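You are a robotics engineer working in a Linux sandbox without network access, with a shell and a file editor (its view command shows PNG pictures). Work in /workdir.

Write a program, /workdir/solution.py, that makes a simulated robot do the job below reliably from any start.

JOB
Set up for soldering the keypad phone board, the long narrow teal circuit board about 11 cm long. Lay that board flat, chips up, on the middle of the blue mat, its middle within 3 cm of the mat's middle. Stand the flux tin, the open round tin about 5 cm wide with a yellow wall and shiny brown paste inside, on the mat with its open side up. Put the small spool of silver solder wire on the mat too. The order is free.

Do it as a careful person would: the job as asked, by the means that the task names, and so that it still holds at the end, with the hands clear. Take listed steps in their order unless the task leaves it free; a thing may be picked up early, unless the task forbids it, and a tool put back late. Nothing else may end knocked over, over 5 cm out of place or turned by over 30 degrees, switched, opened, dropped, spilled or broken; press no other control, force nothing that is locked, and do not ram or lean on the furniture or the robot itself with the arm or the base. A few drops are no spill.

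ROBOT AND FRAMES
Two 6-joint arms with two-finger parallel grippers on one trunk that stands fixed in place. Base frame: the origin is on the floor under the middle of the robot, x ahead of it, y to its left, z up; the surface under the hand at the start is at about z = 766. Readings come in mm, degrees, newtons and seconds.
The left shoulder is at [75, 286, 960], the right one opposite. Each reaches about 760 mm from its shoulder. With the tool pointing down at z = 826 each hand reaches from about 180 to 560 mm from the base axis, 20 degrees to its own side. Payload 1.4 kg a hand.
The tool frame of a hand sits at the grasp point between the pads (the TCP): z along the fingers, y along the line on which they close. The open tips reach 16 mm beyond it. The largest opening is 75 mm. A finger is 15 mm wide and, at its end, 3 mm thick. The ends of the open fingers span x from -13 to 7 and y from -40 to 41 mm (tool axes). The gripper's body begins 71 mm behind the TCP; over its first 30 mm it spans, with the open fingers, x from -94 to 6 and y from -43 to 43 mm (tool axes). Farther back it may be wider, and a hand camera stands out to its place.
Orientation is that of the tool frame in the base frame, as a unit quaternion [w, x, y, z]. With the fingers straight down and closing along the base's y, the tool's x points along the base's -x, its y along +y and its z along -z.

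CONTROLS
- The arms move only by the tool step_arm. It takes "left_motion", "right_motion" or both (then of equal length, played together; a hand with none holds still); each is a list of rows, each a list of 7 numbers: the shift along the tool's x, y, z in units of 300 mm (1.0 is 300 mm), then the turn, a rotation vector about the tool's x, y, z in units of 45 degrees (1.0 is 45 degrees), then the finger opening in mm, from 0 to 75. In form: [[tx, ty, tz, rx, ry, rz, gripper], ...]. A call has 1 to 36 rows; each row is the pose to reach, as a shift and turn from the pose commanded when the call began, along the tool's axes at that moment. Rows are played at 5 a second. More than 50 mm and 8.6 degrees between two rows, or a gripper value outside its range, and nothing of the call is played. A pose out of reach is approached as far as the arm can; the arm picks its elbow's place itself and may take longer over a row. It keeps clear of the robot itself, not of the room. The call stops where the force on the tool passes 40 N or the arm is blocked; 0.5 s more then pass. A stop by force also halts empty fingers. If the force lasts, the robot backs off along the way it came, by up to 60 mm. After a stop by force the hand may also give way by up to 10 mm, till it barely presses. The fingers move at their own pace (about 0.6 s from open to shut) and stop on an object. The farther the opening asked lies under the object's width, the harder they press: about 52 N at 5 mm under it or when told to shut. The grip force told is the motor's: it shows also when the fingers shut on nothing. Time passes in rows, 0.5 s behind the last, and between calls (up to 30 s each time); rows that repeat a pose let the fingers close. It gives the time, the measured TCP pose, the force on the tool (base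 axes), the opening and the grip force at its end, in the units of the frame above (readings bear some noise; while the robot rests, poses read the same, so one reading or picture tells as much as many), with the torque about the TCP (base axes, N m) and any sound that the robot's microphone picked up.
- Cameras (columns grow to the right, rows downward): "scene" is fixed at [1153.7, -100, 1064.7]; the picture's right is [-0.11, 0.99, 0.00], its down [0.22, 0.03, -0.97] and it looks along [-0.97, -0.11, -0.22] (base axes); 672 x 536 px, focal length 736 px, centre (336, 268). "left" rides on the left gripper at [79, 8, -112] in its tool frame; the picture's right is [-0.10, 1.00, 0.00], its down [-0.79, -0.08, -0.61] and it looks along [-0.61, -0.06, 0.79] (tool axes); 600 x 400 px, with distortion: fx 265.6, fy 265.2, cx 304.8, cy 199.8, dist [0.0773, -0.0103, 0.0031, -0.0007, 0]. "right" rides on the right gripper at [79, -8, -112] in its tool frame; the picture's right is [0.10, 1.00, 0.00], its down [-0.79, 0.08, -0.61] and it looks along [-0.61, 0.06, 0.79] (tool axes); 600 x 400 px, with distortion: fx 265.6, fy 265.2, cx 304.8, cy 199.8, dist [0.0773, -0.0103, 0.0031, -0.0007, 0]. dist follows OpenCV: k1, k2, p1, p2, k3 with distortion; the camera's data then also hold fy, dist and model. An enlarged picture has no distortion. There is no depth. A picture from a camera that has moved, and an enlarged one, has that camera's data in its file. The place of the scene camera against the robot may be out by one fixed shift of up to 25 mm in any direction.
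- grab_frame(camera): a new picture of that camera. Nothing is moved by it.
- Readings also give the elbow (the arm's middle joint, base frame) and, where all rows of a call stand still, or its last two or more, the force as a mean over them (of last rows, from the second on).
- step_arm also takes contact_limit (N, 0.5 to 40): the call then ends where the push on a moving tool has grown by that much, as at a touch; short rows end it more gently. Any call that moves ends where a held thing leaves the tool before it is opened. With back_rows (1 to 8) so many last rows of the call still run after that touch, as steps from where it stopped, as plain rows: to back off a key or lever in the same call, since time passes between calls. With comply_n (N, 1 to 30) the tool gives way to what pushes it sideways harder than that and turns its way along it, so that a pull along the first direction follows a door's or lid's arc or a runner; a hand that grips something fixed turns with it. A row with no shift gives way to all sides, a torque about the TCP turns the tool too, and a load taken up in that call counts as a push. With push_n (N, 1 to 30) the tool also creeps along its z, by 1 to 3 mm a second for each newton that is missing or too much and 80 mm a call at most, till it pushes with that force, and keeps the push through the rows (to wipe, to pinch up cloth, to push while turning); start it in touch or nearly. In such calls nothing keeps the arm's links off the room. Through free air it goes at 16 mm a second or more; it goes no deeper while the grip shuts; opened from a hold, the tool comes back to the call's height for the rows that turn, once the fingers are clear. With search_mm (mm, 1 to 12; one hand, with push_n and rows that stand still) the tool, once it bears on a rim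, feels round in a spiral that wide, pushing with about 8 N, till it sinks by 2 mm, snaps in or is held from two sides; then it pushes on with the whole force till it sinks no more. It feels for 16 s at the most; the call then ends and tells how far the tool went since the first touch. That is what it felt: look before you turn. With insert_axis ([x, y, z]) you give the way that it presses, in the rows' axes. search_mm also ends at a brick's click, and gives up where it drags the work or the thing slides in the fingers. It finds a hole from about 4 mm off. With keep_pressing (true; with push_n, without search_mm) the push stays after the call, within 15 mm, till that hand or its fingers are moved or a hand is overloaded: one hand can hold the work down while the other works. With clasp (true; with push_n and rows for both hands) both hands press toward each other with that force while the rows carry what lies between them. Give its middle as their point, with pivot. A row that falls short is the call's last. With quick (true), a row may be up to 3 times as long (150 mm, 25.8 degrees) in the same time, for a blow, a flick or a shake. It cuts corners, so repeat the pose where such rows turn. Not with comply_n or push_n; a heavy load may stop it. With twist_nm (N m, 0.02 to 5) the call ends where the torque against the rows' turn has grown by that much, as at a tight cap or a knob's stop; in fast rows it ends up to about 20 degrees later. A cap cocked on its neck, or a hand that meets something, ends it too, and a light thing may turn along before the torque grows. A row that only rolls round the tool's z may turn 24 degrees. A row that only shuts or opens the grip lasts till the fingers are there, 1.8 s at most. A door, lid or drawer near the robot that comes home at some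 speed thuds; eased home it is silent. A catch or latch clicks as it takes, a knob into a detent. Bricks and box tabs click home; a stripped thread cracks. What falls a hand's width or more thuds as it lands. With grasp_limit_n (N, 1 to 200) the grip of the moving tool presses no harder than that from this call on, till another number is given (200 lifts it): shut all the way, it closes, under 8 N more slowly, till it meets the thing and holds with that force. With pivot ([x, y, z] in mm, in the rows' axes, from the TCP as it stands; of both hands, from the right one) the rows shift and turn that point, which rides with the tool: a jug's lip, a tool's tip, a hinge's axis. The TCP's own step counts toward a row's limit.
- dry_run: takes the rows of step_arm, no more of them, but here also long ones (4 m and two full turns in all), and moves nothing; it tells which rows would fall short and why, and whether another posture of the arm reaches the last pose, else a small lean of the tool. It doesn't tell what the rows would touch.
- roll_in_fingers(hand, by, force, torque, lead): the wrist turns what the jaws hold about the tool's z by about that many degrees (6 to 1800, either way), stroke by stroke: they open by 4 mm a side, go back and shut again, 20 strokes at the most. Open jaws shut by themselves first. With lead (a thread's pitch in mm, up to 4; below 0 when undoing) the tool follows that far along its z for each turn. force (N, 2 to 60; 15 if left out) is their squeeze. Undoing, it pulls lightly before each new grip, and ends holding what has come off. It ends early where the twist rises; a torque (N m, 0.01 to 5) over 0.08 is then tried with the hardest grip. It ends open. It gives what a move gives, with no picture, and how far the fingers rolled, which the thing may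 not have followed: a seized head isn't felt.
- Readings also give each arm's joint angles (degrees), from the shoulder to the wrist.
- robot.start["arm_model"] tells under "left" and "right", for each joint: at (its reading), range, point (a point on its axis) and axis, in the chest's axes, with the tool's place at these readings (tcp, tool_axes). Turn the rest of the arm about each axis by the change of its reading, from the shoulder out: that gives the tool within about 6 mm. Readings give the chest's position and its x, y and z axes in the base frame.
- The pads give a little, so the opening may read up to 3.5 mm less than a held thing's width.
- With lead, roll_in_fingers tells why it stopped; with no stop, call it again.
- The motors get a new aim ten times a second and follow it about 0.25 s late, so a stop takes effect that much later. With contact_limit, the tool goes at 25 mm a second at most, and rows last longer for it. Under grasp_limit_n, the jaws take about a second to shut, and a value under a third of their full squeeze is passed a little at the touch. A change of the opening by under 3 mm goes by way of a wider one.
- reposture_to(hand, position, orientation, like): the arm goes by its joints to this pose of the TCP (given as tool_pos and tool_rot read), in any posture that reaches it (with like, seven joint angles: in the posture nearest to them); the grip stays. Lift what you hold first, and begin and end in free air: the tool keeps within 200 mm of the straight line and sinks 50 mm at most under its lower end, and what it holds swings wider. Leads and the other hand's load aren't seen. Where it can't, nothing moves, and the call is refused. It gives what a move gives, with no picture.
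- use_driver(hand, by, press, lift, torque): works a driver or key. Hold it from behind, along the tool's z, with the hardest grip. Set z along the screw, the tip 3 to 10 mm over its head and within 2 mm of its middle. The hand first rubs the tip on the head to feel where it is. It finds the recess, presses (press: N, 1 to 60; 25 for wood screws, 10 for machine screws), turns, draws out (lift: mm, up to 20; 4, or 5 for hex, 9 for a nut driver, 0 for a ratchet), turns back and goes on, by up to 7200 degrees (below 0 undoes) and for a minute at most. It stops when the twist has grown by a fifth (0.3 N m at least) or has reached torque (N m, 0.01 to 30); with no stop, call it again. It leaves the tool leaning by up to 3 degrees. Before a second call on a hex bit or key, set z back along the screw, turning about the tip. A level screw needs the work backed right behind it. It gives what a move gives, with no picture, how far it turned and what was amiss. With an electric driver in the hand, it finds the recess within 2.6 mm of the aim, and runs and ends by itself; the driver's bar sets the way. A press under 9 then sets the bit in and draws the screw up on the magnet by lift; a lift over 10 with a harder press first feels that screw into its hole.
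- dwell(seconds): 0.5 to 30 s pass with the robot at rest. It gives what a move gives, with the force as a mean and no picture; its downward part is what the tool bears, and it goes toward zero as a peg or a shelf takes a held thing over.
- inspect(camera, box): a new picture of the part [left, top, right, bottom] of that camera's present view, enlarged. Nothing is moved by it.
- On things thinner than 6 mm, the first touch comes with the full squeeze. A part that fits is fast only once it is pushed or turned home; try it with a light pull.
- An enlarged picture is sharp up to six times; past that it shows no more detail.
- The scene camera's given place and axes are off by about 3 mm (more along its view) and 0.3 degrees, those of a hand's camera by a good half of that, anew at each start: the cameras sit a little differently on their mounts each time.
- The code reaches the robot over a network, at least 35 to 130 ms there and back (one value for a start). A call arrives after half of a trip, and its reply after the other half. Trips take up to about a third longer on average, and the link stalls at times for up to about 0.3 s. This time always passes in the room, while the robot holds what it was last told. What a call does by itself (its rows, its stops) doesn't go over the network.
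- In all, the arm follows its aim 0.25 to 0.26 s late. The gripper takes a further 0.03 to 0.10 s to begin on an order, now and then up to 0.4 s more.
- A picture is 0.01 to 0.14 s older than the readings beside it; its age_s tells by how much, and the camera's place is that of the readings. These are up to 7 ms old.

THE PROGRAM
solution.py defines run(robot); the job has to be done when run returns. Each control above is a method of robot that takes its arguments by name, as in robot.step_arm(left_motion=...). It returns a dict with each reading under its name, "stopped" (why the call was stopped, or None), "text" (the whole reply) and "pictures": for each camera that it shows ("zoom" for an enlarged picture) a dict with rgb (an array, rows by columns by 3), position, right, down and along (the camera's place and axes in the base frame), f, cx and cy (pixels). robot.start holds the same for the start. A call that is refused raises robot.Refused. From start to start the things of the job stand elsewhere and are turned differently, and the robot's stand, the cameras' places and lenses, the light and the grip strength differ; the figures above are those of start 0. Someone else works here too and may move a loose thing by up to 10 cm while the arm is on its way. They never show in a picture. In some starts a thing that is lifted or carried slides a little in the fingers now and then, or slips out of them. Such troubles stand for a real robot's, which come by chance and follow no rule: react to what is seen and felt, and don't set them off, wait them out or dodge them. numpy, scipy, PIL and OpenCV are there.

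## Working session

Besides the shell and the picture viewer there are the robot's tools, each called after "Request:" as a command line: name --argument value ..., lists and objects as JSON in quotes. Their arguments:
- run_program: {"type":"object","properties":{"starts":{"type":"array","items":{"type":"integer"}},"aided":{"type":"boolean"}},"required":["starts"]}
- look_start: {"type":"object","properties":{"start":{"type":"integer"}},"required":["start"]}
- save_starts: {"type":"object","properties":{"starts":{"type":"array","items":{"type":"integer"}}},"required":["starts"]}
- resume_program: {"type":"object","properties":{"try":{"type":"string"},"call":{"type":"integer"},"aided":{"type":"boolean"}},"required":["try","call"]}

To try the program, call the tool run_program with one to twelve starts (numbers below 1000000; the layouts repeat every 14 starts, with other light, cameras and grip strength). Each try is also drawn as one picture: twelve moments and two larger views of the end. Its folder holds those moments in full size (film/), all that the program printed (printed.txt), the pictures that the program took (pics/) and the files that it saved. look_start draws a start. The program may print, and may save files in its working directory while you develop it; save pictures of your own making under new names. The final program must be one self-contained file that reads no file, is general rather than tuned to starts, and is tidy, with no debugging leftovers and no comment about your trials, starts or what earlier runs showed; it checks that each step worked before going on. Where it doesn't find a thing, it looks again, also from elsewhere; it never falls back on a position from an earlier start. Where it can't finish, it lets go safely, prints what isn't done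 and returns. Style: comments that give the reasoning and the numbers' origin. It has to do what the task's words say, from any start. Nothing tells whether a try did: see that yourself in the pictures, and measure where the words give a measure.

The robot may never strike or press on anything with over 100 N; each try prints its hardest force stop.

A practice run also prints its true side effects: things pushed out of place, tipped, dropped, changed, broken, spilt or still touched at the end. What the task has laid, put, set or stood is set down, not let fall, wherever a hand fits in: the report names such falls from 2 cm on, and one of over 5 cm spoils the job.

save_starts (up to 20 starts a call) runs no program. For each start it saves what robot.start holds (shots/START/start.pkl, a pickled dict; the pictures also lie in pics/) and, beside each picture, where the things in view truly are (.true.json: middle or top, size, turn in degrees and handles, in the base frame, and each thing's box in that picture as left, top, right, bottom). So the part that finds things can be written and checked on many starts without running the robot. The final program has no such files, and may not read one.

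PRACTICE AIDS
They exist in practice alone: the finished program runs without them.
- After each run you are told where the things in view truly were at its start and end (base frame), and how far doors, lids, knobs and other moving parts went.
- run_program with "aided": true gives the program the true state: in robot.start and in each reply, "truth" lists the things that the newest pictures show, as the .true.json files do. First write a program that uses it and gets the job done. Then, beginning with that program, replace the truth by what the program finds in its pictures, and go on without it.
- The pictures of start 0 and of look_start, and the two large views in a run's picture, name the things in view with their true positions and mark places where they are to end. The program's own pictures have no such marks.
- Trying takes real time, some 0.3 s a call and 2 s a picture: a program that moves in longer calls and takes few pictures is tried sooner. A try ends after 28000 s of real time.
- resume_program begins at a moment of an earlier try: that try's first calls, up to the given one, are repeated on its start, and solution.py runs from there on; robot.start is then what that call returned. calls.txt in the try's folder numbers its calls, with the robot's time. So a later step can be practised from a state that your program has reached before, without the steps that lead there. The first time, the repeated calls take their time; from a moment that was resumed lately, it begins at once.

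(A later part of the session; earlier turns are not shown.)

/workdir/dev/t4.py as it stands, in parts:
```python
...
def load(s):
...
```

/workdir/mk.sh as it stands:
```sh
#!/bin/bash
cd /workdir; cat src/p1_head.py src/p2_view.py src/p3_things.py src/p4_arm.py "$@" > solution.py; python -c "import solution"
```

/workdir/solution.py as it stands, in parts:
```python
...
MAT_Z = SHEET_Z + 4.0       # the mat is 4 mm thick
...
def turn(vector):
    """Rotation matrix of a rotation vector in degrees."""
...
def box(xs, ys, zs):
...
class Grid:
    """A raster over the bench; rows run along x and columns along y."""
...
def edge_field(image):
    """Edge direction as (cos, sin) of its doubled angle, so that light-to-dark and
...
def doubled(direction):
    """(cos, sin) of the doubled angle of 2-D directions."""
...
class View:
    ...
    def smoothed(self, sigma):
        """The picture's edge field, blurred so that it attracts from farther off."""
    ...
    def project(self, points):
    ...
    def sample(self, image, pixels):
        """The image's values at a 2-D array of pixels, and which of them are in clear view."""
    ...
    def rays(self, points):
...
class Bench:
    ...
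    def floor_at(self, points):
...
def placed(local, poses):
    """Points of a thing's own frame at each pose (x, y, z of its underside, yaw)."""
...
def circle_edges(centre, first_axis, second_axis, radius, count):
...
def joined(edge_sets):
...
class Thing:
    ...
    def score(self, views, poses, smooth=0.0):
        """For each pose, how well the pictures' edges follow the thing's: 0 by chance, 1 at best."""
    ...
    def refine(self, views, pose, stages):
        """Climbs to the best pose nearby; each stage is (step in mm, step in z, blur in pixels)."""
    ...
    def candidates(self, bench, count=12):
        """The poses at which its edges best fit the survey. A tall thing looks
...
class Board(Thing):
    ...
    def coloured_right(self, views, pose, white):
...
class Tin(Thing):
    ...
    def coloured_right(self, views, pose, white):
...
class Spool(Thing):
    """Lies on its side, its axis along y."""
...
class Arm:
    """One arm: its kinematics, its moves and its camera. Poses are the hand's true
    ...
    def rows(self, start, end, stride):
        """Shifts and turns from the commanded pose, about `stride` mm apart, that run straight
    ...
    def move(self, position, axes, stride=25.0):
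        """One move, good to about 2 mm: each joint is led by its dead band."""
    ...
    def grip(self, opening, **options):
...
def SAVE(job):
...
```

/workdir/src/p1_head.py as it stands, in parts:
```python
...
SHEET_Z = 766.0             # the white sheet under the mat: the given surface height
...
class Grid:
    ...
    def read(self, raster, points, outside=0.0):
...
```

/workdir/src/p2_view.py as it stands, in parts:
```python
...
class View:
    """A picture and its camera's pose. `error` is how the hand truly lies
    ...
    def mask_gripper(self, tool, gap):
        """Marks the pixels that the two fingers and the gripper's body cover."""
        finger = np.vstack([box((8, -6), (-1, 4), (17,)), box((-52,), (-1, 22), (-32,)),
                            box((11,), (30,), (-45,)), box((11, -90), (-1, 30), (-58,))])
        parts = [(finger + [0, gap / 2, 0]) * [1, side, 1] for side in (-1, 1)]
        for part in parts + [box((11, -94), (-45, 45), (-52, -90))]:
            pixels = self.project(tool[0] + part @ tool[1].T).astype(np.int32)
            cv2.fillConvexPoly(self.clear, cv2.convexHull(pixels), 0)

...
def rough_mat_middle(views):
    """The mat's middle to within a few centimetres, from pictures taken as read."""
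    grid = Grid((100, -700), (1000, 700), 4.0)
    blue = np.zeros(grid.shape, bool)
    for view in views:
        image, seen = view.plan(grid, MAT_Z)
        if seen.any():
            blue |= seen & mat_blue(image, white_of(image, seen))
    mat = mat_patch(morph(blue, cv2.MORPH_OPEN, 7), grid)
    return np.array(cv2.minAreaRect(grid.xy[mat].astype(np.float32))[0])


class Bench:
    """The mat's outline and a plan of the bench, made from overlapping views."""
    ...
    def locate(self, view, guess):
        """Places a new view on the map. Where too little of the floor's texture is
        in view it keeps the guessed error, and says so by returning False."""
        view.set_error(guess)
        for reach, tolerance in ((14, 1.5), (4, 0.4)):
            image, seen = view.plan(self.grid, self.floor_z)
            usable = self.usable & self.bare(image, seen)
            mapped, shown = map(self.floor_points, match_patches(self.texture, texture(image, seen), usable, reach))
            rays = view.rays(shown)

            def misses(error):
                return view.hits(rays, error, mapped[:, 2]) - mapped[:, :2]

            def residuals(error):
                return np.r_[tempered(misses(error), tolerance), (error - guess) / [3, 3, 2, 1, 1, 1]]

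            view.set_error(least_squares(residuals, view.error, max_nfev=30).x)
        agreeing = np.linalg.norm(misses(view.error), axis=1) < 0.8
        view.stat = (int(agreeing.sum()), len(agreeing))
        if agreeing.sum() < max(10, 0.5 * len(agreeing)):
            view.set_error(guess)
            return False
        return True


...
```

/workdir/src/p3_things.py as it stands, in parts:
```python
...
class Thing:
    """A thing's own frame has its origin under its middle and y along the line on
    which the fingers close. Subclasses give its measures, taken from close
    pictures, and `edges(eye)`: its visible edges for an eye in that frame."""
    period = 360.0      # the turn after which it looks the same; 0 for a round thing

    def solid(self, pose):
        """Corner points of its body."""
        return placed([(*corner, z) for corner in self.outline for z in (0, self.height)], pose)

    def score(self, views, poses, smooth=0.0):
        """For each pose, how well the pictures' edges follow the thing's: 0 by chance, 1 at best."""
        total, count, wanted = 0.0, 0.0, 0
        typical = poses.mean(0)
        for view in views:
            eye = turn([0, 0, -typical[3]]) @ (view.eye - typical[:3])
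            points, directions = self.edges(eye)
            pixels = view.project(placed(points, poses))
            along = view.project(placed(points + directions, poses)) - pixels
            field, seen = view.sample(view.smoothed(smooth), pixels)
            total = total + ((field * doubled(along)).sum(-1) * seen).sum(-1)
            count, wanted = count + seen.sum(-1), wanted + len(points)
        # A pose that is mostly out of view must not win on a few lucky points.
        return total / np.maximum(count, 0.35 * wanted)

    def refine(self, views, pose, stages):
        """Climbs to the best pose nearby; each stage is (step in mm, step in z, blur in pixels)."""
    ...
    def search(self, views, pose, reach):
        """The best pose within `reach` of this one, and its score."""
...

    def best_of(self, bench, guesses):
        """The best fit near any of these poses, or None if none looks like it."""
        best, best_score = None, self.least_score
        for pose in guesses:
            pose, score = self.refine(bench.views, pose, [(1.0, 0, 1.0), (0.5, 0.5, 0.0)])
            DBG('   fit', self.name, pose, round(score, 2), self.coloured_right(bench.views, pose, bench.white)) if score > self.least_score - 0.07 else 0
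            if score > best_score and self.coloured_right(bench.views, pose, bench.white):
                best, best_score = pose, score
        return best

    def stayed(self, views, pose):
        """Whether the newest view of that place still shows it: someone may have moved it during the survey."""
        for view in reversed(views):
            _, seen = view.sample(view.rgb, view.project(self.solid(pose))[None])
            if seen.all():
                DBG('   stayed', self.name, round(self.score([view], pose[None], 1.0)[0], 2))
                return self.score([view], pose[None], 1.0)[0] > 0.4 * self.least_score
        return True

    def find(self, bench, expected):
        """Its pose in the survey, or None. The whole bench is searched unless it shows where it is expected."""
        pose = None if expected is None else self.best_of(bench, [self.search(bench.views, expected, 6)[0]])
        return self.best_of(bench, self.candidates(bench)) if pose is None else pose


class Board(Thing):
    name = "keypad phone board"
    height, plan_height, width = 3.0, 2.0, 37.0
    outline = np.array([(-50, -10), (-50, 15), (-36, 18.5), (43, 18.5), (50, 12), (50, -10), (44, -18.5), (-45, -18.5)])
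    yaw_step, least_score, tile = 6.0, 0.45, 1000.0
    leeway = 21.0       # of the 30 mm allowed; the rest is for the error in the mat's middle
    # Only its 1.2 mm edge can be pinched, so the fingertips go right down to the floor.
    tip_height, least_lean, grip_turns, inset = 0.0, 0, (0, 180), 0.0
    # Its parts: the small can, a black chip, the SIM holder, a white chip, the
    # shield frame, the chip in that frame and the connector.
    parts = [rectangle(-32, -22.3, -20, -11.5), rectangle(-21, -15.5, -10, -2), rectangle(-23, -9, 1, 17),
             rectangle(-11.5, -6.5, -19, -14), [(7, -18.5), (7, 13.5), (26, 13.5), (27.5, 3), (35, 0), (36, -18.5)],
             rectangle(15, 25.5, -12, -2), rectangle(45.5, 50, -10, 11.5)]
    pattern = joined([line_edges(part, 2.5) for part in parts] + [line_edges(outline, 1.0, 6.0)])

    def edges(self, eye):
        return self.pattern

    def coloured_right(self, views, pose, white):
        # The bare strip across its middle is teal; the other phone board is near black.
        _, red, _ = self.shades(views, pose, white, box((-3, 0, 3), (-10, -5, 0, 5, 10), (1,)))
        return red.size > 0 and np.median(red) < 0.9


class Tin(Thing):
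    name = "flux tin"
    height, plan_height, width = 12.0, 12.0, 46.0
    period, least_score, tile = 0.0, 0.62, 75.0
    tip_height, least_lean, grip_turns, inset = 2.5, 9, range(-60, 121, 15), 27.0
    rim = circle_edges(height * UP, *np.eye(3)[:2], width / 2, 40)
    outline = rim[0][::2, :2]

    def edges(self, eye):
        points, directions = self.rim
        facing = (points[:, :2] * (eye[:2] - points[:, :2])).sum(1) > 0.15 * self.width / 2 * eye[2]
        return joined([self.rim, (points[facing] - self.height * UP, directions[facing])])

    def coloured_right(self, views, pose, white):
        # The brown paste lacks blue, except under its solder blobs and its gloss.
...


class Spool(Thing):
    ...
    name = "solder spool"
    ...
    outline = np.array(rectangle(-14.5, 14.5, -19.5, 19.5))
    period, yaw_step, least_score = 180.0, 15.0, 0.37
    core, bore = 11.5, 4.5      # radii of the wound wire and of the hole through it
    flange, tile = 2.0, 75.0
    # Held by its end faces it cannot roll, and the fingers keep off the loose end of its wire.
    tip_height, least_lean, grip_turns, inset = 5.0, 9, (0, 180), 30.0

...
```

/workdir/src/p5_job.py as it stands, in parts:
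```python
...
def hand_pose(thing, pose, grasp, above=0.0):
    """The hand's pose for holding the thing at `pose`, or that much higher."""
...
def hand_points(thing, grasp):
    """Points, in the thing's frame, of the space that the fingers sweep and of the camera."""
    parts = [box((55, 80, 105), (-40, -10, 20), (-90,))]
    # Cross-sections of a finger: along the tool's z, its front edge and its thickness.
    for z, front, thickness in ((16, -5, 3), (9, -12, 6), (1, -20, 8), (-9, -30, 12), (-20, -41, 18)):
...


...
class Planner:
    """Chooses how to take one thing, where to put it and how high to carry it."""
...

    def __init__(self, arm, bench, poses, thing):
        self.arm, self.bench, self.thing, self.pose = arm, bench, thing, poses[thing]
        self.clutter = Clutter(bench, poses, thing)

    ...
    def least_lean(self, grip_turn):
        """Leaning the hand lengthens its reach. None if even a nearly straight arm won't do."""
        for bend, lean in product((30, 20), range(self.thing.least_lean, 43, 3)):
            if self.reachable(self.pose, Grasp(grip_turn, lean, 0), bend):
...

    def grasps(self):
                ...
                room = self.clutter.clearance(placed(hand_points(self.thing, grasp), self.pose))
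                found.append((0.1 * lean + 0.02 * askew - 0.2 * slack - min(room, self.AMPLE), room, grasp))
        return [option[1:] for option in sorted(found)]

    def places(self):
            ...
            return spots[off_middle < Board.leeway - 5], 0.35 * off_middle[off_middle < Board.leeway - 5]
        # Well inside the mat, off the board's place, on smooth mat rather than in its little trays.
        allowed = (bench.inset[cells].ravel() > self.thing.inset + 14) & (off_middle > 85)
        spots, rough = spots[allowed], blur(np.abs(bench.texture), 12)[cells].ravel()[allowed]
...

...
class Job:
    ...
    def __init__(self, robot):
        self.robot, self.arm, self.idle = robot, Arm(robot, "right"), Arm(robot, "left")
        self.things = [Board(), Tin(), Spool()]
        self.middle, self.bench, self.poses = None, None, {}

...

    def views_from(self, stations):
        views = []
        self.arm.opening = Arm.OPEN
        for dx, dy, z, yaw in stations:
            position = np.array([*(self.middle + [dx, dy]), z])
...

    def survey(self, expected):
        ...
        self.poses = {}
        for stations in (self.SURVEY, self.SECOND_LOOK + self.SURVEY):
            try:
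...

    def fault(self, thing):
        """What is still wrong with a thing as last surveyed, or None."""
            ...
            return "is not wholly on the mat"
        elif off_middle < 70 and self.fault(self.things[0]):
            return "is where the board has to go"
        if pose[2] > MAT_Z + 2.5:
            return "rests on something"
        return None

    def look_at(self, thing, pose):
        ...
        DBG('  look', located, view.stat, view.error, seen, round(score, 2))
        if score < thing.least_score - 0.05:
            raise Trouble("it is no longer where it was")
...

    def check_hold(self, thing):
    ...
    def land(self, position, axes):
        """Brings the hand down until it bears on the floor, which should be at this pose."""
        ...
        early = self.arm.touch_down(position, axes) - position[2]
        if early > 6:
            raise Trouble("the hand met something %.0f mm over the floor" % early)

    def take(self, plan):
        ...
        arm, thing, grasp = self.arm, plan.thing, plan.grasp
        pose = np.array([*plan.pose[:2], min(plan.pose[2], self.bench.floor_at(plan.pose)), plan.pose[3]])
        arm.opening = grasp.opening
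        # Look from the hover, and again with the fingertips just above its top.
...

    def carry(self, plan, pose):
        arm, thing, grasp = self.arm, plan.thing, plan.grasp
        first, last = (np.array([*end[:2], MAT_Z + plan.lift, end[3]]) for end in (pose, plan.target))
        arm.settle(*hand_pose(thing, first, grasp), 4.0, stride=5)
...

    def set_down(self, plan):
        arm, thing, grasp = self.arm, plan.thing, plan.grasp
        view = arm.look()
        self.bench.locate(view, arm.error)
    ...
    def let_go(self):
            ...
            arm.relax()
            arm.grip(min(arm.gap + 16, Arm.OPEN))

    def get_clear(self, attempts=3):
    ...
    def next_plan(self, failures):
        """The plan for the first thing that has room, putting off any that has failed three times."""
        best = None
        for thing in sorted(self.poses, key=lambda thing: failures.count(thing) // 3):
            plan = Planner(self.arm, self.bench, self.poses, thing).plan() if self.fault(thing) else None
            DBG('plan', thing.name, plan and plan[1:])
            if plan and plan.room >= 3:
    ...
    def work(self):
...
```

```bash
cd /workdir && cat > dev/t10.py <<'EOF'
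import sys, pickle, glob, numpy as np
sys.path.insert(0, '/workdir')
import solution as S
from multiprocessing import Pool
S.DBG = lambda *a: None
vals = []
_p = S.peaks
def peaks(r, a, c):
    cells = _p(r, a, c); vals[:] = [r[x] for x in cells]; return cells
S.peaks = peaks
def one(f):
    B, p = pickle.load(open(f, 'rb'))
    for v in B.views: v.fields = {0.0: S.edge_field(v.rgb)}
    T = S.Spool(); rows = []
    for c, val in zip(T.candidates(B, 12), vals):
        q, s = T.refine(B.views, c, [(1.0, 0, 1.0), (0.5, 0.5, 0.0)])
        d = np.linalg.norm(q[:2] - p[2][:2])
        rows.append((d, s, T.coloured_right(B.views, q, B.white), val, T.score(B.views, q[None], 1.0)[0], T.score(B.views, q[None], 2.0)[0], *(q[:2] - B.middle), len(rows)))
    return np.array(rows, float)
if __name__ == '__main__':
    files = sorted(glob.glob('dev/benches/*.pkl'))
    with Pool(2) as p: res = p.map(one, files, 1)
    pickle.dump((files, res), open('dev/t10.pkl', 'wb'))
EOF
time OMP_NUM_THREADS=1 OPENBLAS_NUM_THREADS=1 python dev/t10.py; python - <<'EOF'
import pickle, numpy as np
np.set_printoptions(precision=2, suppress=True, linewidth=200)
files, res = pickle.load(open('/workdir/dev/t10.pkl', 'rb'))
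T = np.array([r[r[:, 0] < 10][r[r[:, 0] < 10][:, 1].argmax()] for r in res]); F = np.vstack([r[(r[:, 0] > 25) & (r[:, 2] > 0)] for r in res])
for k, n in ((1, 'refined'), (3, 'coarse'), (4, 'smooth1'), (5, 'smooth2')):
    print(n, 'true', np.sort(T[:, k])[:8], 'median %.2f' % np.median(T[:, k]), 'false', np.sort(F[:, k])[::-1][:8])
print(F[np.argsort(-F[:, 3])][:4, 1:]); print(F[np.argsort(-F[:, 4])][:4, 1:])
EOF
```

```text
refined true [0.36 0.36 0.37 0.37 0.38 0.42 0.43 0.43] median 0.51 false [0.38 0.36 0.34 0.34 0.34 0.34 0.34 0.33]
coarse true [0.32 0.32 0.32 0.32 0.33 0.34 0.34 0.34] median 0.42 false [0.34 0.33 0.33 0.33 0.32 0.32 0.32 0.32]
smooth1 true [0.31 0.32 0.32 0.32 0.33 0.33 0.35 0.36] median 0.41 false [0.34 0.32 0.31 0.31 0.3  0.3  0.3  0.3 ]
smooth2 true [0.24 0.26 0.26 0.26 0.26 0.26 0.27 0.27] median 0.30 false [0.29 0.27 0.27 0.27 0.27 0.27 0.27 0.26]
[[   0.28    1.      0.34    0.25    0.21 -129.74  350.11    1.  ]
 [   0.25    1.      0.33    0.22    0.19 -168.94   38.63    1.  ]
 [   0.23    1.      0.33    0.21    0.19 -169.91   26.3     2.  ]
 [   0.25    1.      0.33    0.23    0.21 -169.57   43.5     1.  ]]
[[   0.38    1.      0.23    0.34    0.27  160.17 -119.19   11.  ]
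 [   0.34    1.      0.26    0.32    0.29   39.02  330.21   11.  ]
 [   0.36    1.      0.29    0.31    0.25   44.61 -138.45    2.  ]
 [   0.34    1.      0.32    0.31    0.27   88.39   12.76    1.  ]]
real	4m3.970s
user	7m58.580s
sys	0m1.626s
```

```bash
cd /workdir && cat > dev/t11.py <<'EOF'
import sys, os, pickle, glob, numpy as np
sys.path.insert(0, '/workdir')
import solution as S
from multiprocessing import Pool
S.DBG = lambda *a: None
UP = S.UP
class V(S.Spool):
    def __init__(self, inner=(), n=8, geo=0): self.inner, self.n, self.geo = inner, n, geo
    def edges(self, eye):
        across, axis, _ = np.eye(3)
        middle, end = self.height / 2 * UP, self.width / 2
        sight = (eye - middle) / np.linalg.norm(eye - middle)
        side = np.array([sight[2], 0, -sight[0]]) / np.hypot(sight[0], sight[2])
        toward = np.cross(side, axis)
        along = np.linspace(-14, 14, 12)[:, None] * axis
        sets = [(middle + along + sign * self.core * side, np.tile(axis, (12, 1))) for sign in (-1, 1)]
        along = np.linspace(-13, 13, self.n)[:, None] * axis
        sets += [(middle + along + self.core * (s * side + np.sqrt(1 - s * s) * toward), np.tile(axis, (self.n, 1))) for s in self.inner]
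        for offset in (-end, self.flange - end, end - self.flange, end):
            sets.append(S.circle_edges(middle + offset * axis, across, UP, self.height / 2, 18))
        if abs(sight[1]) > 0.3:
            sets.append(S.circle_edges(middle + np.sign(sight[1]) * end * axis, across, UP, self.bore, 8))
        points, directions = S.joined(sets)
        way = points[:, None] - middle + np.arange(1.0, 50, 1.5)[:, None] * sight
        radius, offset = np.hypot(way[..., 0], way[..., 2]), np.abs(way[..., 1])
        body = np.where(offset > end - self.flange - 0.1, self.height / 2, self.core)
        shown = ~((radius < body - 0.3) & (offset < end + 0.1)).any(1)
        return points[shown], directions[shown]
    def groups(self, views, poses, smooth=0.0):
        total, count, wanted = 0.0, 0.0, 0
        typical = poses.mean(0)
        for view in views:
            eye = S.turn([0, 0, -typical[3]]) @ (view.eye - typical[:3])
            points, directions = self.edges(eye)
            g = np.abs(directions[:, 1]) > 0.9; G = np.c_[g, ~g].astype(float)
            pixels = view.project(S.placed(points, poses))
            along = view.project(S.placed(points + directions, poses)) - pixels
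            field, seen = view.sample(view.smoothed(smooth), pixels)
            total = total + ((field * S.doubled(along)).sum(-1) * seen) @ G
            count, wanted = count + seen @ G, wanted + G.sum(0)
        return total / np.maximum(count, 0.35 * wanted + 1e-9)
    def score(self, views, poses, smooth=0.0):
        if not self.geo: return S.Spool.score(self, views, poses, smooth)
        s = self.groups(views, poses, smooth)
        return s.min(-1) * self.geo + s.mean(-1) * (1 - self.geo)
def busy(B, q, r):
    pts = S.placed(S.circle_edges(np.zeros(3), *np.eye(3)[:2], r, 40)[0], q); e = []
    for v in B.views:
        f, seen = v.sample(v.fields[0.0], v.project(pts)[None]); e.append(np.linalg.norm(f[seen], axis=-1))
    return np.concatenate(e).mean() if sum(map(len, e)) else 1
variants = {'V0': V(), 'in4': V((-.6, -.2, .2, .6), 6), 'in4min.5': V((-.6, -.2, .2, .6), 6, .5)}
def one(f):
    B, p = pickle.load(open(f, 'rb'))
    for v in B.views: v.fields = {0.0: S.edge_field(v.rgb)}
    if not os.path.exists(f + '.c'): pickle.dump(S.Spool().candidates(B), open(f + '.c', 'wb'))
    cands = pickle.load(open(f + '.c', 'rb')); out = {}
    for name, T in variants.items():
        rows = []
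        for c in cands:
            q, s = T.refine(B.views, c, [(1.0, 0, 1.0), (0.5, 0.5, 0.0)])
            rows.append((np.linalg.norm(q[:2] - p[2][:2]), s, T.coloured_right(B.views, q, B.white), *T.groups(B.views, q[None])[0], busy(B, q, 34), q[2] - B.floor_at(q[:2]), *(q[:2] - B.middle)))
        out[name] = np.array(rows, float)
    return out
if __name__ == '__main__':
    files = sorted(glob.glob('dev/benches/*.pkl'))
    with Pool(2) as p: res = p.map(one, files, 1)
    pickle.dump((files, res), open('dev/t11.pkl', 'wb'))
    np.set_printoptions(precision=2, suppress=True, linewidth=200)
    for name in variants:
        R = [r[name] for r in res]
        T = np.array([r[r[:, 0] < 10][r[r[:, 0] < 10][:, 1].argmax()] for r in R]); F = np.vstack([r[(r[:, 0] > 25) & (r[:, 2] > 0)] for r in R])
        print(name, 'dz', np.sort(T[:, 6])[[0, 1, 2, 3, -2, -1]], 'busy true', np.sort(T[:, 5])[[0, 24, -3, -2, -1]], 'busy false', np.percentile(F[:, 5], [0, 5, 25, 50]))
        for n, fn in (('score', lambda a: a[:, 1]), ('min', lambda a: a[:, 3:5].min(1)), ('score-.5busy', lambda a: a[:, 1] - .5 * a[:, 5]), ('score-busy', lambda a: a[:, 1] - a[:, 5])):
            print('   ', n, 'true', np.sort(fn(T))[:6], 'median %.2f' % np.median(fn(T)), 'false', np.sort(fn(F))[::-1][:4])
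EOF
time OMP_NUM_THREADS=1 OPENBLAS_NUM_THREADS=1 python dev/t11.py
```

```text
V0 dz [-3.  -3.  -2.5 -2.   1.   1. ] busy true [0.1  0.22 0.35 0.35 0.38] busy false [0.07 0.19 0.28 0.37]
    score true [0.36 0.36 0.37 0.37 0.38 0.42] median 0.51 false [0.38 0.36 0.34 0.34]
    min true [0.24 0.25 0.25 0.25 0.27 0.33] median 0.46 false [0.3 0.3 0.3 0.3]
    score-.5busy true [0.19 0.19 0.21 0.25 0.27 0.29] median 0.42 false [0.22 0.2  0.2  0.2 ]
    score-busy true [0.01 0.02 0.05 0.14 0.15 0.15] median 0.32 false [0.18 0.17 0.16 0.14]
in4 dz [-4.  -4.  -2.5 -2.5  1.   1. ] busy true [0.1  0.22 0.35 0.36 0.37] busy false [0.08 0.18 0.28 0.37]
    score true [0.32 0.34 0.38 0.39 0.39 0.39] median 0.48 false [0.36 0.35 0.34 0.34]
    min true [0.16 0.16 0.24 0.25 0.25 0.26] median 0.41 false [0.28 0.26 0.26 0.25]
    score-.5busy true [0.21 0.22 0.22 0.25 0.27 0.27] median 0.39 false [0.22 0.2  0.19 0.18]
    score-busy true [0.03 0.05 0.07 0.14 0.15 0.16] median 0.30 false [0.18 0.15 0.12 0.12]
in4min.5 dz [-3.  -2.5 -2.  -2.   2.5  2.5] busy true [0.1  0.21 0.33 0.34 0.37] busy false [0.08 0.19 0.28 0.37]
    score true [0.24 0.25 0.38 0.38 0.38 0.38] median 0.44 false [0.31 0.3  0.3  0.3 ]
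    min true [0.18 0.2  0.34 0.35 0.36 0.36] median 0.43 false [0.28 0.27 0.26 0.26]
    score-.5busy true [0.17 0.18 0.22 0.23 0.26 0.27] median 0.36 false [0.14 0.14 0.14 0.12]
    score-busy true [0.07 0.07 0.09 0.11 0.12 0.12] median 0.27 false [0.1  0.08 0.07 0.06]
real	4m51.379s
user	9m30.450s
sys	0m1.547s
```

```bash
cd /workdir && cat > dev/t12.py <<'EOF'
import sys, os, pickle, glob, numpy as np
sys.path.insert(0, '/workdir')
import solution as S
from multiprocessing import Pool
S.DBG = lambda *a: None
class V(S.Spool):
    def __init__(self, kc, kv, floor): self.kc, self.kv, self.floor = kc, kv, floor
    def score(self, views, poses, smooth=0.0):
        total, count, wanted = 0.0, 0.0, 0
        typical = poses.mean(0)
        for view in views:
            eye = S.turn([0, 0, -typical[3]]) @ (view.eye - typical[:3])
            points, directions = self.edges(eye)
            ray = view.rays(typical[:3]); w = max(ray[2] / np.linalg.norm(ray), 0) ** self.kc * (eye[2] / np.linalg.norm(eye)) ** self.kv
            pixels = view.project(S.placed(points, poses))
            along = view.project(S.placed(points + directions, poses)) - pixels
            field, seen = view.sample(view.smoothed(smooth), pixels)
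            total = total + w * ((field * S.doubled(along)).sum(-1) * seen).sum(-1)
            count, wanted = count + w * seen.sum(-1), wanted + len(points)
        return total / np.maximum(count, self.floor * wanted)
variants = {'c4': V(4, 0, .2), 'v4': V(0, 4, .2), 'v4f3': V(0, 4, .3), 'c2v2': V(2, 2, .25)}
def one(f):
    B, p = pickle.load(open(f, 'rb'))
    for v in B.views: v.fields = {0.0: S.edge_field(v.rgb)}
    cands = pickle.load(open(f + '.c', 'rb')); out = {}
    for name, T in variants.items():
        rows = []
        for c in cands:
            q, s = T.refine(B.views, c, [(1.0, 0, 1.0), (0.5, 0.5, 0.0)])
            rows.append((np.linalg.norm(q[:2] - p[2][:2]), s, T.coloured_right(B.views, q, B.white), q[2] - B.floor_at(q[:2]), *(q[:2] - B.middle)))
        out[name] = np.array(rows, float)
    return out
if __name__ == '__main__':
    files = sorted(glob.glob('dev/benches/*.pkl'))
    with Pool(2) as p: res = p.map(one, files, 1)
    np.set_printoptions(precision=2, suppress=True, linewidth=200)
    for name in variants:
        R = [r[name] for r in res]
        T = np.array([r[r[:, 0] < 10][r[r[:, 0] < 10][:, 1].argmax()] for r in R]); F = np.vstack([r[(r[:, 0] > 25) & (r[:, 2] > 0)] for r in R])
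        F = F[np.argsort(-F[:, 1])]
        print(name, 'true', np.sort(T[:, 1])[:8], 'median %.2f' % np.median(T[:, 1]), 'false', F[:5, 1], F[:5, 4:].round().tolist())
EOF
time OMP_NUM_THREADS=1 OPENBLAS_NUM_THREADS=1 python dev/t12.py
```

```text
c4 true [0.38 0.39 0.39 0.4  0.4  0.41 0.42 0.43] median 0.52 false [0.38 0.36 0.36 0.36 0.35] [[89.0, 12.0], [44.0, -138.0], [45.0, -140.0], [44.0, -139.0], [160.0, -119.0]]
v4 true [0.37 0.37 0.38 0.38 0.38 0.42 0.42 0.43] median 0.51 false [0.35 0.32 0.32 0.32 0.32] [[88.0, 13.0], [41.0, -94.0], [45.0, -140.0], [46.0, -141.0], [96.0, 14.0]]
v4f3 true [0.33 0.34 0.35 0.35 0.37 0.39 0.41 0.41] median 0.51 false [0.3  0.3  0.29 0.29 0.29] [[7.0, 99.0], [-126.0, 180.0], [9.0, 97.0], [44.0, -94.0], [-109.0, 106.0]]
c2v2 true [0.38 0.38 0.39 0.39 0.4  0.41 0.42 0.43] median 0.52 false [0.37 0.33 0.33 0.33 0.32] [[88.0, 13.0], [41.0, -93.0], [96.0, 14.0], [46.0, -141.0], [45.0, -140.0]]
real	1m48.049s
user	3m28.475s
sys	0m1.332s
```

```bash
cd /workdir && rm -rf dev/benches && python - <<'EOF'
def sub(path, old, new):
    s = open(path).read()
    assert s.count(old) == 1, (path, s.count(old), old[:60])
    open(path, 'w').write(s.replace(old, new))
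P = 'src/p3_things.py'
sub(P, '''    """A thing's own frame has its origin under its middle and y along the line on
    which the fingers close. Subclasses give its measures, taken from close
    pictures, and `edges(eye)`: its visible edges for an eye in that frame."""
    period = 360.0      # the turn after which it looks the same; 0 for a round thing
''', '''    """A thing's own frame has its origin under its middle and y along the line on
    which the fingers close. Subclasses give, with measures taken from close pictures:

    outline, height, width    its footprint, its height and its size between the fingers
    edges(eye)                its visible edges for an eye in its own frame
    plan_height               the height at which most of those edges lie
    period, yaw_step          the turn after which it looks the same (0 if it is round),
                              and a turn that shifts its edges by a few mm
    tile                      how far it may move before its outline looks different
    least_score               a score between what it and what clutter reach (see `score`)
    coloured_right(...)       a colour check against things of like shape
    tip_height                how far over the floor the fingertips hold it
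    least_lean                the hand's least lean; 9 degrees bring more of the pads to bear
    grip_turns                the hand's possible yaws, from its own
    inset                     how far inside the mat's edge its middle has to be
    """
    KNOWN = 0.05    # where it is expected there is no rival, so that much less score will do
''')
sub(P, '''    def best_of(self, bench, guesses):
        """The best fit near any of these poses, or None if none looks like it."""
        best, best_score = None, self.least_score
''', '''    def best_of(self, bench, guesses, least_score):
        """The best fit near any of these poses, or None if none looks like it."""
        best, best_score = None, least_score
''')
sub(P, '''        pose = None if expected is None else self.best_of(bench, [self.search(bench.views, expected, 6)[0]])
        return self.best_of(bench, self.candidates(bench)) if pose is None else pose
''', '''        near = [] if expected is None else [self.search(bench.views, expected, 6)[0]]
        pose = self.best_of(bench, near, self.least_score - self.KNOWN)
        return self.best_of(bench, self.candidates(bench), self.least_score) if pose is None else pose
''')
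sub(P, "    yaw_step, least_score, tile = 6.0, 0.45, 1000.0\n", "    period, yaw_step, tile, least_score = 360.0, 6.0, 1000.0, 0.45\n")
sub(P, "    period, least_score, tile = 0.0, 0.62, 75.0\n", "    period, tile, least_score = 0.0, 75.0, 0.62     # its sharp rim stands out best of the three\n")
sub(P, '''    period, yaw_step, least_score = 180.0, 15.0, 0.37
    core, bore = 11.5, 4.5      # radii of the wound wire and of the hole through it
    flange, tile = 2.0, 75.0
''', '''    period, yaw_step, tile, least_score = 180.0, 15.0, 75.0, 0.37   # a mirror has faint edges
    core, bore, flange = 11.5, 4.5, 2.0     # radii of the wound wire and of the hole; a flange's thickness
''')
P = 'src/p5_job.py'
sub(P, "if score < thing.least_score - 0.05:", "if score < thing.least_score - thing.KNOWN:")
sub(P, '''    def __init__(self, arm, bench, poses, thing):
        self.arm, self.bench, self.thing, self.pose = arm, bench, thing, poses[thing]
''', '''    def __init__(self, arm, bench, poses, thing, failures):
        self.arm, self.bench, self.thing, self.pose = arm, bench, thing, poses[thing]
        # Each failure asks for a more bent elbow, so that a retry has more reach to spare.
        self.bends = (30 + 6 * failures, 30, 20)
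''')
sub(P, "product((30, 20), range(", "product(self.bends, range(")
sub(P, '''            plan = Planner(self.arm, self.bench, self.poses, thing).plan() if self.fault(thing) else None
''', '''            if not self.fault(thing):
                continue
            plan = Planner(self.arm, self.bench, self.poses, thing, failures.count(thing)).plan()
''')
sub(P, "for stations in (self.SURVEY, self.SECOND_LOOK + self.SURVEY):", "for stations in (self.SURVEY, self.SECOND_LOOK + self.SURVEY, self.SURVEY):")
sub(P, '''        pose = np.array([*plan.pose[:2], min(plan.pose[2], self.bench.floor_at(plan.pose)), plan.pose[3]])
''', '''        # Its fitted height counts only at the mat's edge, where it may lie on either level.
        pose = plan.pose.copy()
        pose[2] = np.clip(pose[2], SHEET_Z, self.bench.floor_at(pose))
''')
EOF
grep -n "least_lean" src/*.py | head; cat > mkfinal.sh <<'EOF'
#!/bin/bash
cd /workdir; cat src/p1_head.py src/p2_view.py src/p3_things.py src/p4_arm.py src/p5_job.py | grep -v -E 'DBG\(|view\.stat|SAVE\(' > solution.py; python -c "import solution"
EOF
chmod +x mkfinal.sh; ./mkfinal.sh; wc -l solution.py; awk 'length > 120 {print FILENAME": "FNR": "length}' solution.py; python -m pyflakes solution.py 2>&1 | head; tail -c 200 solution.py | cat -A | tail -4
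```

```text
src/p3_things.py:56:    least_lean                the hand's least lean; 9 degrees bring more of the pads to bear
src/p3_things.py:182:    tip_height, least_lean, grip_turns, inset = 0.0, 0, (0, 180), 0.0
src/p3_things.py:203:    tip_height, least_lean, grip_turns, inset = 2.5, 9, range(-60, 121, 15), 27.0
src/p3_things.py:226:    tip_height, least_lean, grip_turns, inset = 5.0, 9, (0, 180), 30.0
src/p5_job.py:50:    def least_lean(self, grip_turn):
src/p5_job.py:52:        for bend, lean in product(self.bends, range(self.thing.least_lean, 43, 3)):
src/p5_job.py:65:            lean = self.least_lean(grip_turn) if askew < 110 else None
1227 solution.py
python3.13: No module named pyflakes
   for name, fault in faults:$
        print("Not done: the %s %s." % (name, fault))$
    if not faults:$
        print("Done: the board lies on the mat's middle; the tin and the spool are on the mat.")$
```

```bash
cd /workdir && python - <<'EOF'
def sub(path, old, new):
    s = open(path).read()
    assert s.count(old) == 1, (path, s.count(old), old[:60])
    open(path, 'w').write(s.replace(old, new))
P = 'src/p2_view.py'
sub(P, '''        """Marks the pixels that the two fingers and the gripper's body cover."""
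''', '''        """Marks the pixels that the two fingers and the gripper's body cover. The boxes, in
        tool axes, follow their outline in the hand camera with a few mm to spare."""
''')
sub(P, '''    grid = Grid((100, -700), (1000, 700), 4.0)
''', '''    grid = Grid((100, -700), (1000, 700), 4.0)      # all that the arms can reach
''')
sub(P, '''        agreeing = np.linalg.norm(misses(view.error), axis=1) < 0.8
''', '''        # True matches end within a cell of the map; false ones scatter over the whole reach.
        agreeing = np.linalg.norm(misses(view.error), axis=1) < 0.8
''')
P = 'src/p3_things.py'
sub(P, "the hand's least lean; 9 degrees bring more of the pads to bear", "the hand's least lean, which stands the slanted fingers more upright")
sub(P, '''                return self.score([view], pose[None], 1.0)[0] > 0.4 * self.least_score
''', '''                # One unrefined view scores less than the survey, but bare floor scores near 0.
                return self.score([view], pose[None], 1.0)[0] > 0.4 * self.least_score
''')
sub(P, '''    leeway = 21.0       # of the 30 mm allowed; the rest is for the error in the mat's middle
    # Only its 1.2 mm edge can be pinched, so the fingertips go right down to the floor.
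    tip_height, least_lean, grip_turns, inset = 0.0, 0, (0, 180), 0.0
''', '''    leeway = 21.0       # of the 30 mm allowed; the rest is for the error in the mat's middle
    # Only its 1.2 mm edge can be pinched, so the fingertips go right down to the floor.
    tip_height, least_lean, grip_turns = 0.0, 0, (0, 180)
''')
sub(P, "    inset                     how far inside the mat's edge its middle has to be\n", "    inset                     how far inside the mat's edge its middle has to be (tin and spool)\n")
sub(P, '''    tip_height, least_lean, grip_turns, inset = 2.5, 9, range(-60, 121, 15), 27.0
''', '''    # Held low on its wall, from any side, so the fingers never come near the paste.
    tip_height, least_lean, grip_turns, inset = 2.5, 9, range(-60, 121, 15), 27.0
''')
sub(P, '''        points, directions = self.rim
        facing''', '''        # The whole rim, and the foot where the wall faces the eye enough to set it apart.
        points, directions = self.rim
        facing''')
P = 'src/p5_job.py'
sub(P, '''    parts = [box((55, 80, 105), (-40, -10, 20), (-90,))]
''', '''    parts = [box((55, 80, 105), (-40, -10, 20), (-90,))]    # the camera's underside
''')
sub(P, '''                found.append((0.1 * lean''', '''                # 1 mm of room is worth 10 degrees of lean, 50 of twist or 5 mm of opening.
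                found.append((0.1 * lean''')
sub(P, '''        # Well inside the mat, off the board's place, on smooth mat rather than in its little trays.
''', '''        # Well inside the mat, clear of the board's place (its half length, a tin's radius and
        # a margin from the middle), on smooth mat rather than in the little trays.
''')
sub(P, '''        elif off_middle < 70 and self.fault(self.things[0]):
            return "is where the board has to go"
        if pose[2] > MAT_Z + 2.5:
''', '''        elif off_middle < 70 and self.fault(self.board):    # half the board and half the tin
            return "is where the board has to go"
        if pose[2] > MAT_Z + 2.5:      # the survey's heights are good to 1.5 mm
''')
sub(P, '''        self.things = [Board(), Tin(), Spool()]
''', '''        # The board goes first: it has the least choice of place, and it frees the mat's near side.
        self.board = Board()
        self.things = [self.board, Tin(), Spool()]
''')
sub(P, "and it frees the mat's near side.", "and moving it frees mat for the others.")
sub(P, '''        if early > 6:
''', '''        if early > 6:       # more than the map's and the arm's errors together
''')
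sub(P, '''        """The plan for the first thing that has room, putting off any that has failed three times."""
''', '''        """The plan for the first thing that has 3 mm of room, else the roomiest. One that
        has failed three times is put off, as moving the others may help it."""
''')
sub(P, '''    def views_from(self, stations):
        views = []
''', '''    def views_from(self, stations):
        """A picture from each station in reach, with the hand as upright as the arm allows."""
        views = []
''')
sub(P, '''    def carry(self, plan, pose):
''', '''    def carry(self, plan, pose):
        """Lifts the thing from `pose` and brings it over its target, checking the hold all the way."""
''')
sub(P, '''    def set_down(self, plan):
''', '''    def set_down(self, plan):
        """Corrects the hand's pose from a picture, and opens only once the thing bears on the mat."""
''')
sub(P, '''            arm.grip(min(arm.gap + 16, Arm.OPEN))
''', '''            arm.grip(min(arm.gap + 16, Arm.OPEN))      # no wider, for the neighbours' sake
''')
EOF
./mkfinal.sh; awk 'length > 120 {print FILENAME": "FNR": "length}' solution.py; grep -n -i -E "trial|start [0-9]|earlier|debug|open\(|pickle" solution.py; sed -n '/^class Job/,$p' solution.py
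cat > dev/t13.py <<'EOF'
import sys, pickle, numpy as np
sys.path.insert(0, '/workdir')
import solution as S
start, L = pickle.load(open('runs/011_start20/views.pkl', 'rb'))
views = [S.View(*l[:3]) for l in L[:7]]
B = S.Bench(views, S.rough_mat_middle(views))
pic = dict(L[8][0]); pic['rgb'] = np.full_like(pic['rgb'], 120)
v = S.View(pic, *L[8][1:3]); print('blank view located:', B.locate(v, np.zeros(6)), S.Board().search([v], np.array([500, -28, 770, 0.]), 9)[1])
EOF
python dev/t13.py
```

```text
616:        trials = [pose + np.c_[around, np.full(len(around), yaw)] for yaw in yaws]
617:        scores = np.concatenate([self.score(views, trial, 1.0) for trial in trials])
618:        return self.refine(views, np.vstack(trials)[scores.argmax()], [(0.8, 0, 1.0), (0.4, 0, 0.0)])
class Job:
    # Where the hand looks from: x and y from the mat's middle, z, yaw. Together these
    # show the mat and the sheet beside it from several sides, past the fingers.
    SURVEY = [(-170, 0, 1000, 0), (-130, -90, 970, 0), (-10, -70, 920, 0), (-10, 70, 910, 0),
              (-60, 190, 900, 30), (-130, 140, 950, 20), (-70, 50, 945, 5)]
    SECOND_LOOK = [(-150, 60, 960, 35), (0, 150, 900, 40), (40, 20, 900, -10), (-90, -130, 930, -20)]
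    SQUEEZE = 20.0      # ample for things of a few tens of grams, and kind to the board's edge

    def __init__(self, robot):
        self.robot, self.arm, self.idle = robot, Arm(robot, "right"), Arm(robot, "left")
        # The board goes first: it has the least choice of place, and moving it frees mat for the others.
        self.board = Board()
        self.things = [self.board, Tin(), Spool()]
        self.middle, self.bench, self.poses = None, None, {}

    def make_way(self):
        """Draws the left hand back, then aside to the front of its shoulder. The right arm
        reaches all of the mat, and unlike the left one need not cross the hot air station."""
        x, y, z = self.idle.pose[0]
        for position in ((x - 20, y, max(z, 1000)), (190, max(y, 120), 1005), (180, 300, 1005)):
            self.idle.move(np.array(position), attitude(0, 0))

    def find_mat(self, views):
        """The mat's rough middle, from these views or else by looking round."""
        try:
            return rough_mat_middle(views)
        except Trouble as trouble:
            print("Looking round:", trouble)
        position = self.arm.pose[0]
        for yaw in (-40, 0, 40):
            self.arm.move(position, attitude(yaw, 20))
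            views.append(self.arm.look())
        return rough_mat_middle(views)

    def views_from(self, stations):
        """A picture from each station in reach, with the hand as upright as the arm allows."""
        views = []
        self.arm.opening = Arm.OPEN
        for dx, dy, z, yaw in stations:
            position = np.array([*(self.middle + [dx, dy]), z])
            leaning = (attitude(yaw, lean) for lean in range(0, 46, 5))
            axes = next((axes for axes in leaning if self.arm.reaches(position, axes)), None)
            if axes is not None:
                self.arm.move(position, axes)
                views.append(self.arm.look())
        return views

    def survey(self, expected):
        """Maps the bench and finds the things; looks from more places if any is missing."""
        self.poses = {}
        for stations in (self.SURVEY, self.SECOND_LOOK + self.SURVEY, self.SURVEY):
            try:
                self.bench = Bench(self.views_from(stations), self.middle)
            except Trouble as trouble:
                print("Looking again:", trouble)
                continue
            self.middle, self.arm.error = self.bench.middle, self.bench.views[-1].error
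            found = {thing: thing.find(self.bench, expected.get(thing)) for thing in self.things}
            self.poses = {thing: pose for thing, pose in found.items()
                          if pose is not None and thing.stayed(self.bench.views, pose)}
            if len(self.poses) == len(self.things):
                return

    def fault(self, thing):
        """What is still wrong with a thing as last surveyed, or None."""
        if thing not in self.poses:
            return "was not found"
        pose = self.poses[thing]
        off_middle = np.linalg.norm(pose[:2] - self.middle)
        if isinstance(thing, Board):
            if off_middle > thing.leeway:
                return "lies %.0f mm from the mat's middle" % off_middle
        elif self.bench.grid.read(self.bench.inset, pose) < thing.inset:
            return "is not wholly on the mat"
        elif off_middle < 70 and self.fault(self.board):    # half the board and half the tin
            return "is where the board has to go"
        if pose[2] > MAT_Z + 2.5:      # the survey's heights are good to 1.5 mm
            return "rests on something"
        return None

    def look_at(self, thing, pose):
        """Looks from close by. That corrects the hand's pose; returns the thing's."""
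        view = self.arm.look()
        located = self.bench.locate(view, self.arm.error)
        seen, score = thing.search([view], pose, 9)
        if score < thing.least_score - thing.KNOWN:
            raise Trouble("it is no longer where it was")
        # Without the floor's texture to go by, the thing itself is the landmark.
        if not located:
            view.set_error(view.error + np.r_[pose[:2] - seen[:2], 0, 0, 0, 0])
            seen[:2] = pose[:2]
        self.arm.error = view.error
        return seen

    def check_hold(self, thing):
        # The pads give by up to 3.5 mm.
        if not -4.5 < self.arm.gap - thing.width < 2.5:
            raise Trouble("the fingers are %.0f mm apart, not its %.0f" % (self.arm.gap, thing.width))

    def land(self, position, axes):
        """Brings the hand down until it bears on the floor, which should be at this pose."""
        self.arm.settle(position + 5 * UP, axes, 3.0, stride=4)
        early = self.arm.touch_down(position, axes) - position[2]
        if early > 6:       # more than the map's and the arm's errors together
            raise Trouble("the hand met something %.0f mm over the floor" % early)

    def take(self, plan):
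        """Grips the thing; returns the pose at which it lay."""
        arm, thing, grasp = self.arm, plan.thing, plan.grasp
        # Its fitted height counts only at the mat's edge, where it may lie on either level.
        pose = plan.pose.copy()
        pose[2] = np.clip(pose[2], SHEET_Z, self.bench.floor_at(pose))
        arm.opening = grasp.opening
        # Look from the hover, and again with the fingertips just above its top.
        for above, stride in ((HOVER, 25), (thing.height - thing.tip_height + 10, 10)):
            arm.settle(*hand_pose(thing, pose, grasp, above), 4.0, stride)
            pose = self.look_at(thing, pose)
        if thing.tip_height:
            arm.settle(*hand_pose(thing, pose, grasp), 2.5, stride=5)
        else:
            self.land(*hand_pose(thing, pose, grasp))
        arm.grip(0, grasp_limit_n=self.SQUEEZE)
        self.check_hold(thing)
        return pose

    def carry(self, plan, pose):
        """Lifts the thing from `pose` and brings it over its target, checking the hold all the way."""
        arm, thing, grasp = self.arm, plan.thing, plan.grasp
        first, last = (np.array([*end[:2], MAT_Z + plan.lift, end[3]]) for end in (pose, plan.target))
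        arm.settle(*hand_pose(thing, first, grasp), 4.0, stride=5)
        self.check_hold(thing)
        # Short legs, as each one also makes up for the arm's sag.
        legs = np.ceil(max(np.linalg.norm(last[:2] - first[:2]) / 30, abs(last[3] - first[3]) / 12, 1))
        for waypoint in np.linspace(first, last, int(legs) + 1)[1:]:
            arm.move(*hand_pose(thing, waypoint, grasp), stride=8)
            self.check_hold(thing)

    def set_down(self, plan):
        """Corrects the hand's pose from a picture, and opens only once the thing bears on the mat."""
        arm, thing, grasp = self.arm, plan.thing, plan.grasp
        view = arm.look()
        self.bench.locate(view, arm.error)
        arm.error = view.error
        self.land(*hand_pose(thing, plan.target, grasp))
        self.check_hold(thing)
        arm.relax()
        arm.grip(grasp.opening)

    def withdraw(self):
        """Rises straight up to the hover height; at full stretch it leans the hand to get there."""
        position, axes = self.arm.pose
        position[2] = max(position[2], MAT_Z + HOVER + TIPS)
        leaning = [axes @ turn([0, -lean, 0]) for lean in (0, 3, 6, 9)]
        axes = next((axes for axes in leaning if self.arm.reaches(position, axes, 10)), axes)
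        self.arm.settle(position, axes, 8.0, stride=8)

    def let_go(self):
        """Sets down whatever is between the fingers, where the hand is."""
        arm = self.arm
        arm.relax()
        # Fingers that have just lost a thing go on closing, so the gap is read only now.
        if arm.opening == 0 and arm.gap > 3:
            arm.touch_down(*arm.pose)
            arm.relax()
            arm.grip(min(arm.gap + 16, Arm.OPEN))      # no wider, for the neighbours' sake

    def get_clear(self, attempts=3):
        """Empties the hand and lifts it. A thing that slips out meanwhile stops the arm, so it goes again."""
        try:
            self.let_go()
            self.withdraw()
        except Trouble:
            if attempts == 1:
                raise
            self.get_clear(attempts - 1)

    def next_plan(self, failures):
        """The plan for the first thing that has 3 mm of room, else the roomiest. One that
        has failed three times is put off, as moving the others may help it."""
        best = None
        for thing in sorted(self.poses, key=lambda thing: failures.count(thing) // 3):
            if not self.fault(thing):
                continue
            plan = Planner(self.arm, self.bench, self.poses, thing, failures.count(thing)).plan()
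            if plan and plan.room >= 3:
                return plan
            if plan and (best is None or plan.room > best.room):
                best = plan
        return best

    def work(self):
        pictures = self.robot.start["pictures"]
        views = [View(pictures[arm.side], arm.reading, arm.gap) for arm in (self.arm, self.idle)]
        self.make_way()
        self.middle = self.find_mat(views + [View(pictures["scene"])])
        self.survey({})
        failures = []
        # Three moves do the job; the rest are for things that slip or that someone shifts.
        for _ in range(12):
            plan = self.next_plan(failures)
            if plan is None:
                return
            expected = dict(self.poses)
            try:
                self.carry(plan, self.take(plan))
                self.set_down(plan)
                expected[plan.thing] = plan.target
            except Trouble as trouble:
                print("The %s has to be tried again: %s." % (plan.thing.name, trouble))
                failures.append(plan.thing)
            self.get_clear()
            self.survey(expected)


def run(robot):
    job = Job(robot)
    try:
        job.work()
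    except (Trouble, robot.Refused) as trouble:
        print("Giving up:", trouble)
        try:
            job.get_clear()
        except (Trouble, robot.Refused) as trouble:
            print("The hand could not get clear:", trouble)
    faults = [(thing.name, job.fault(thing)) for thing in job.things if job.fault(thing)]
    for name, fault in faults:
        print("Not done: the %s %s." % (name, fault))
    if not faults:
        print("Done: the board lies on the mat's middle; the tin and the spool are on the mat.")
blank view located: False 0.0
```

```bash
cd /workdir && python - <<'EOF'
def sub(path, old, new):
    s = open(path).read()
    assert s.count(old) == 1, (path, s.count(old), old[:60])
    open(path, 'w').write(s.replace(old, new))
sub('src/p5_job.py', '''        arm.error = view.error
        self.land(*hand_pose(thing, plan.target, grasp))
''', '''        arm.error = view.error
        # The hold is checked once more before going down, lest empty fingers land on it.
        arm.move(*hand_pose(thing, plan.target, grasp, plan.lift), stride=8)
        self.check_hold(thing)
        self.land(*hand_pose(thing, plan.target, grasp))
''')
sub('src/p3_things.py', '''        trials = [pose + np.c_[around, np.full(len(around), yaw)] for yaw in yaws]
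        scores = np.concatenate([self.score(views, trial, 1.0) for trial in trials])
        return self.refine(views, np.vstack(trials)[scores.argmax()], [(0.8, 0, 1.0), (0.4, 0, 0.0)])
''', '''        batches = [pose + np.c_[around, np.full(len(around), yaw)] for yaw in yaws]
        scores = np.concatenate([self.score(views, poses, 1.0) for poses in batches])
        return self.refine(views, np.vstack(batches)[scores.argmax()], [(0.8, 0, 1.0), (0.4, 0, 0.0)])
''')
sub('src/p5_job.py', '''    def work(self):
''', '''    def work(self):
        """Moves one thing at a time, surveying after each, until nothing is left that can be put right."""
''')
EOF
./mkfinal.sh; awk 'length > 120 {print FILENAME": "FNR": "length}' solution.py; grep -c -E "DBG|SAVE|\.stat\b" solution.py; cp solution.py dev/final_candidate1.py; md5sum solution.py
```

```text
0
bc1b31adb7608d79910b2858717886b0  solution.py
```

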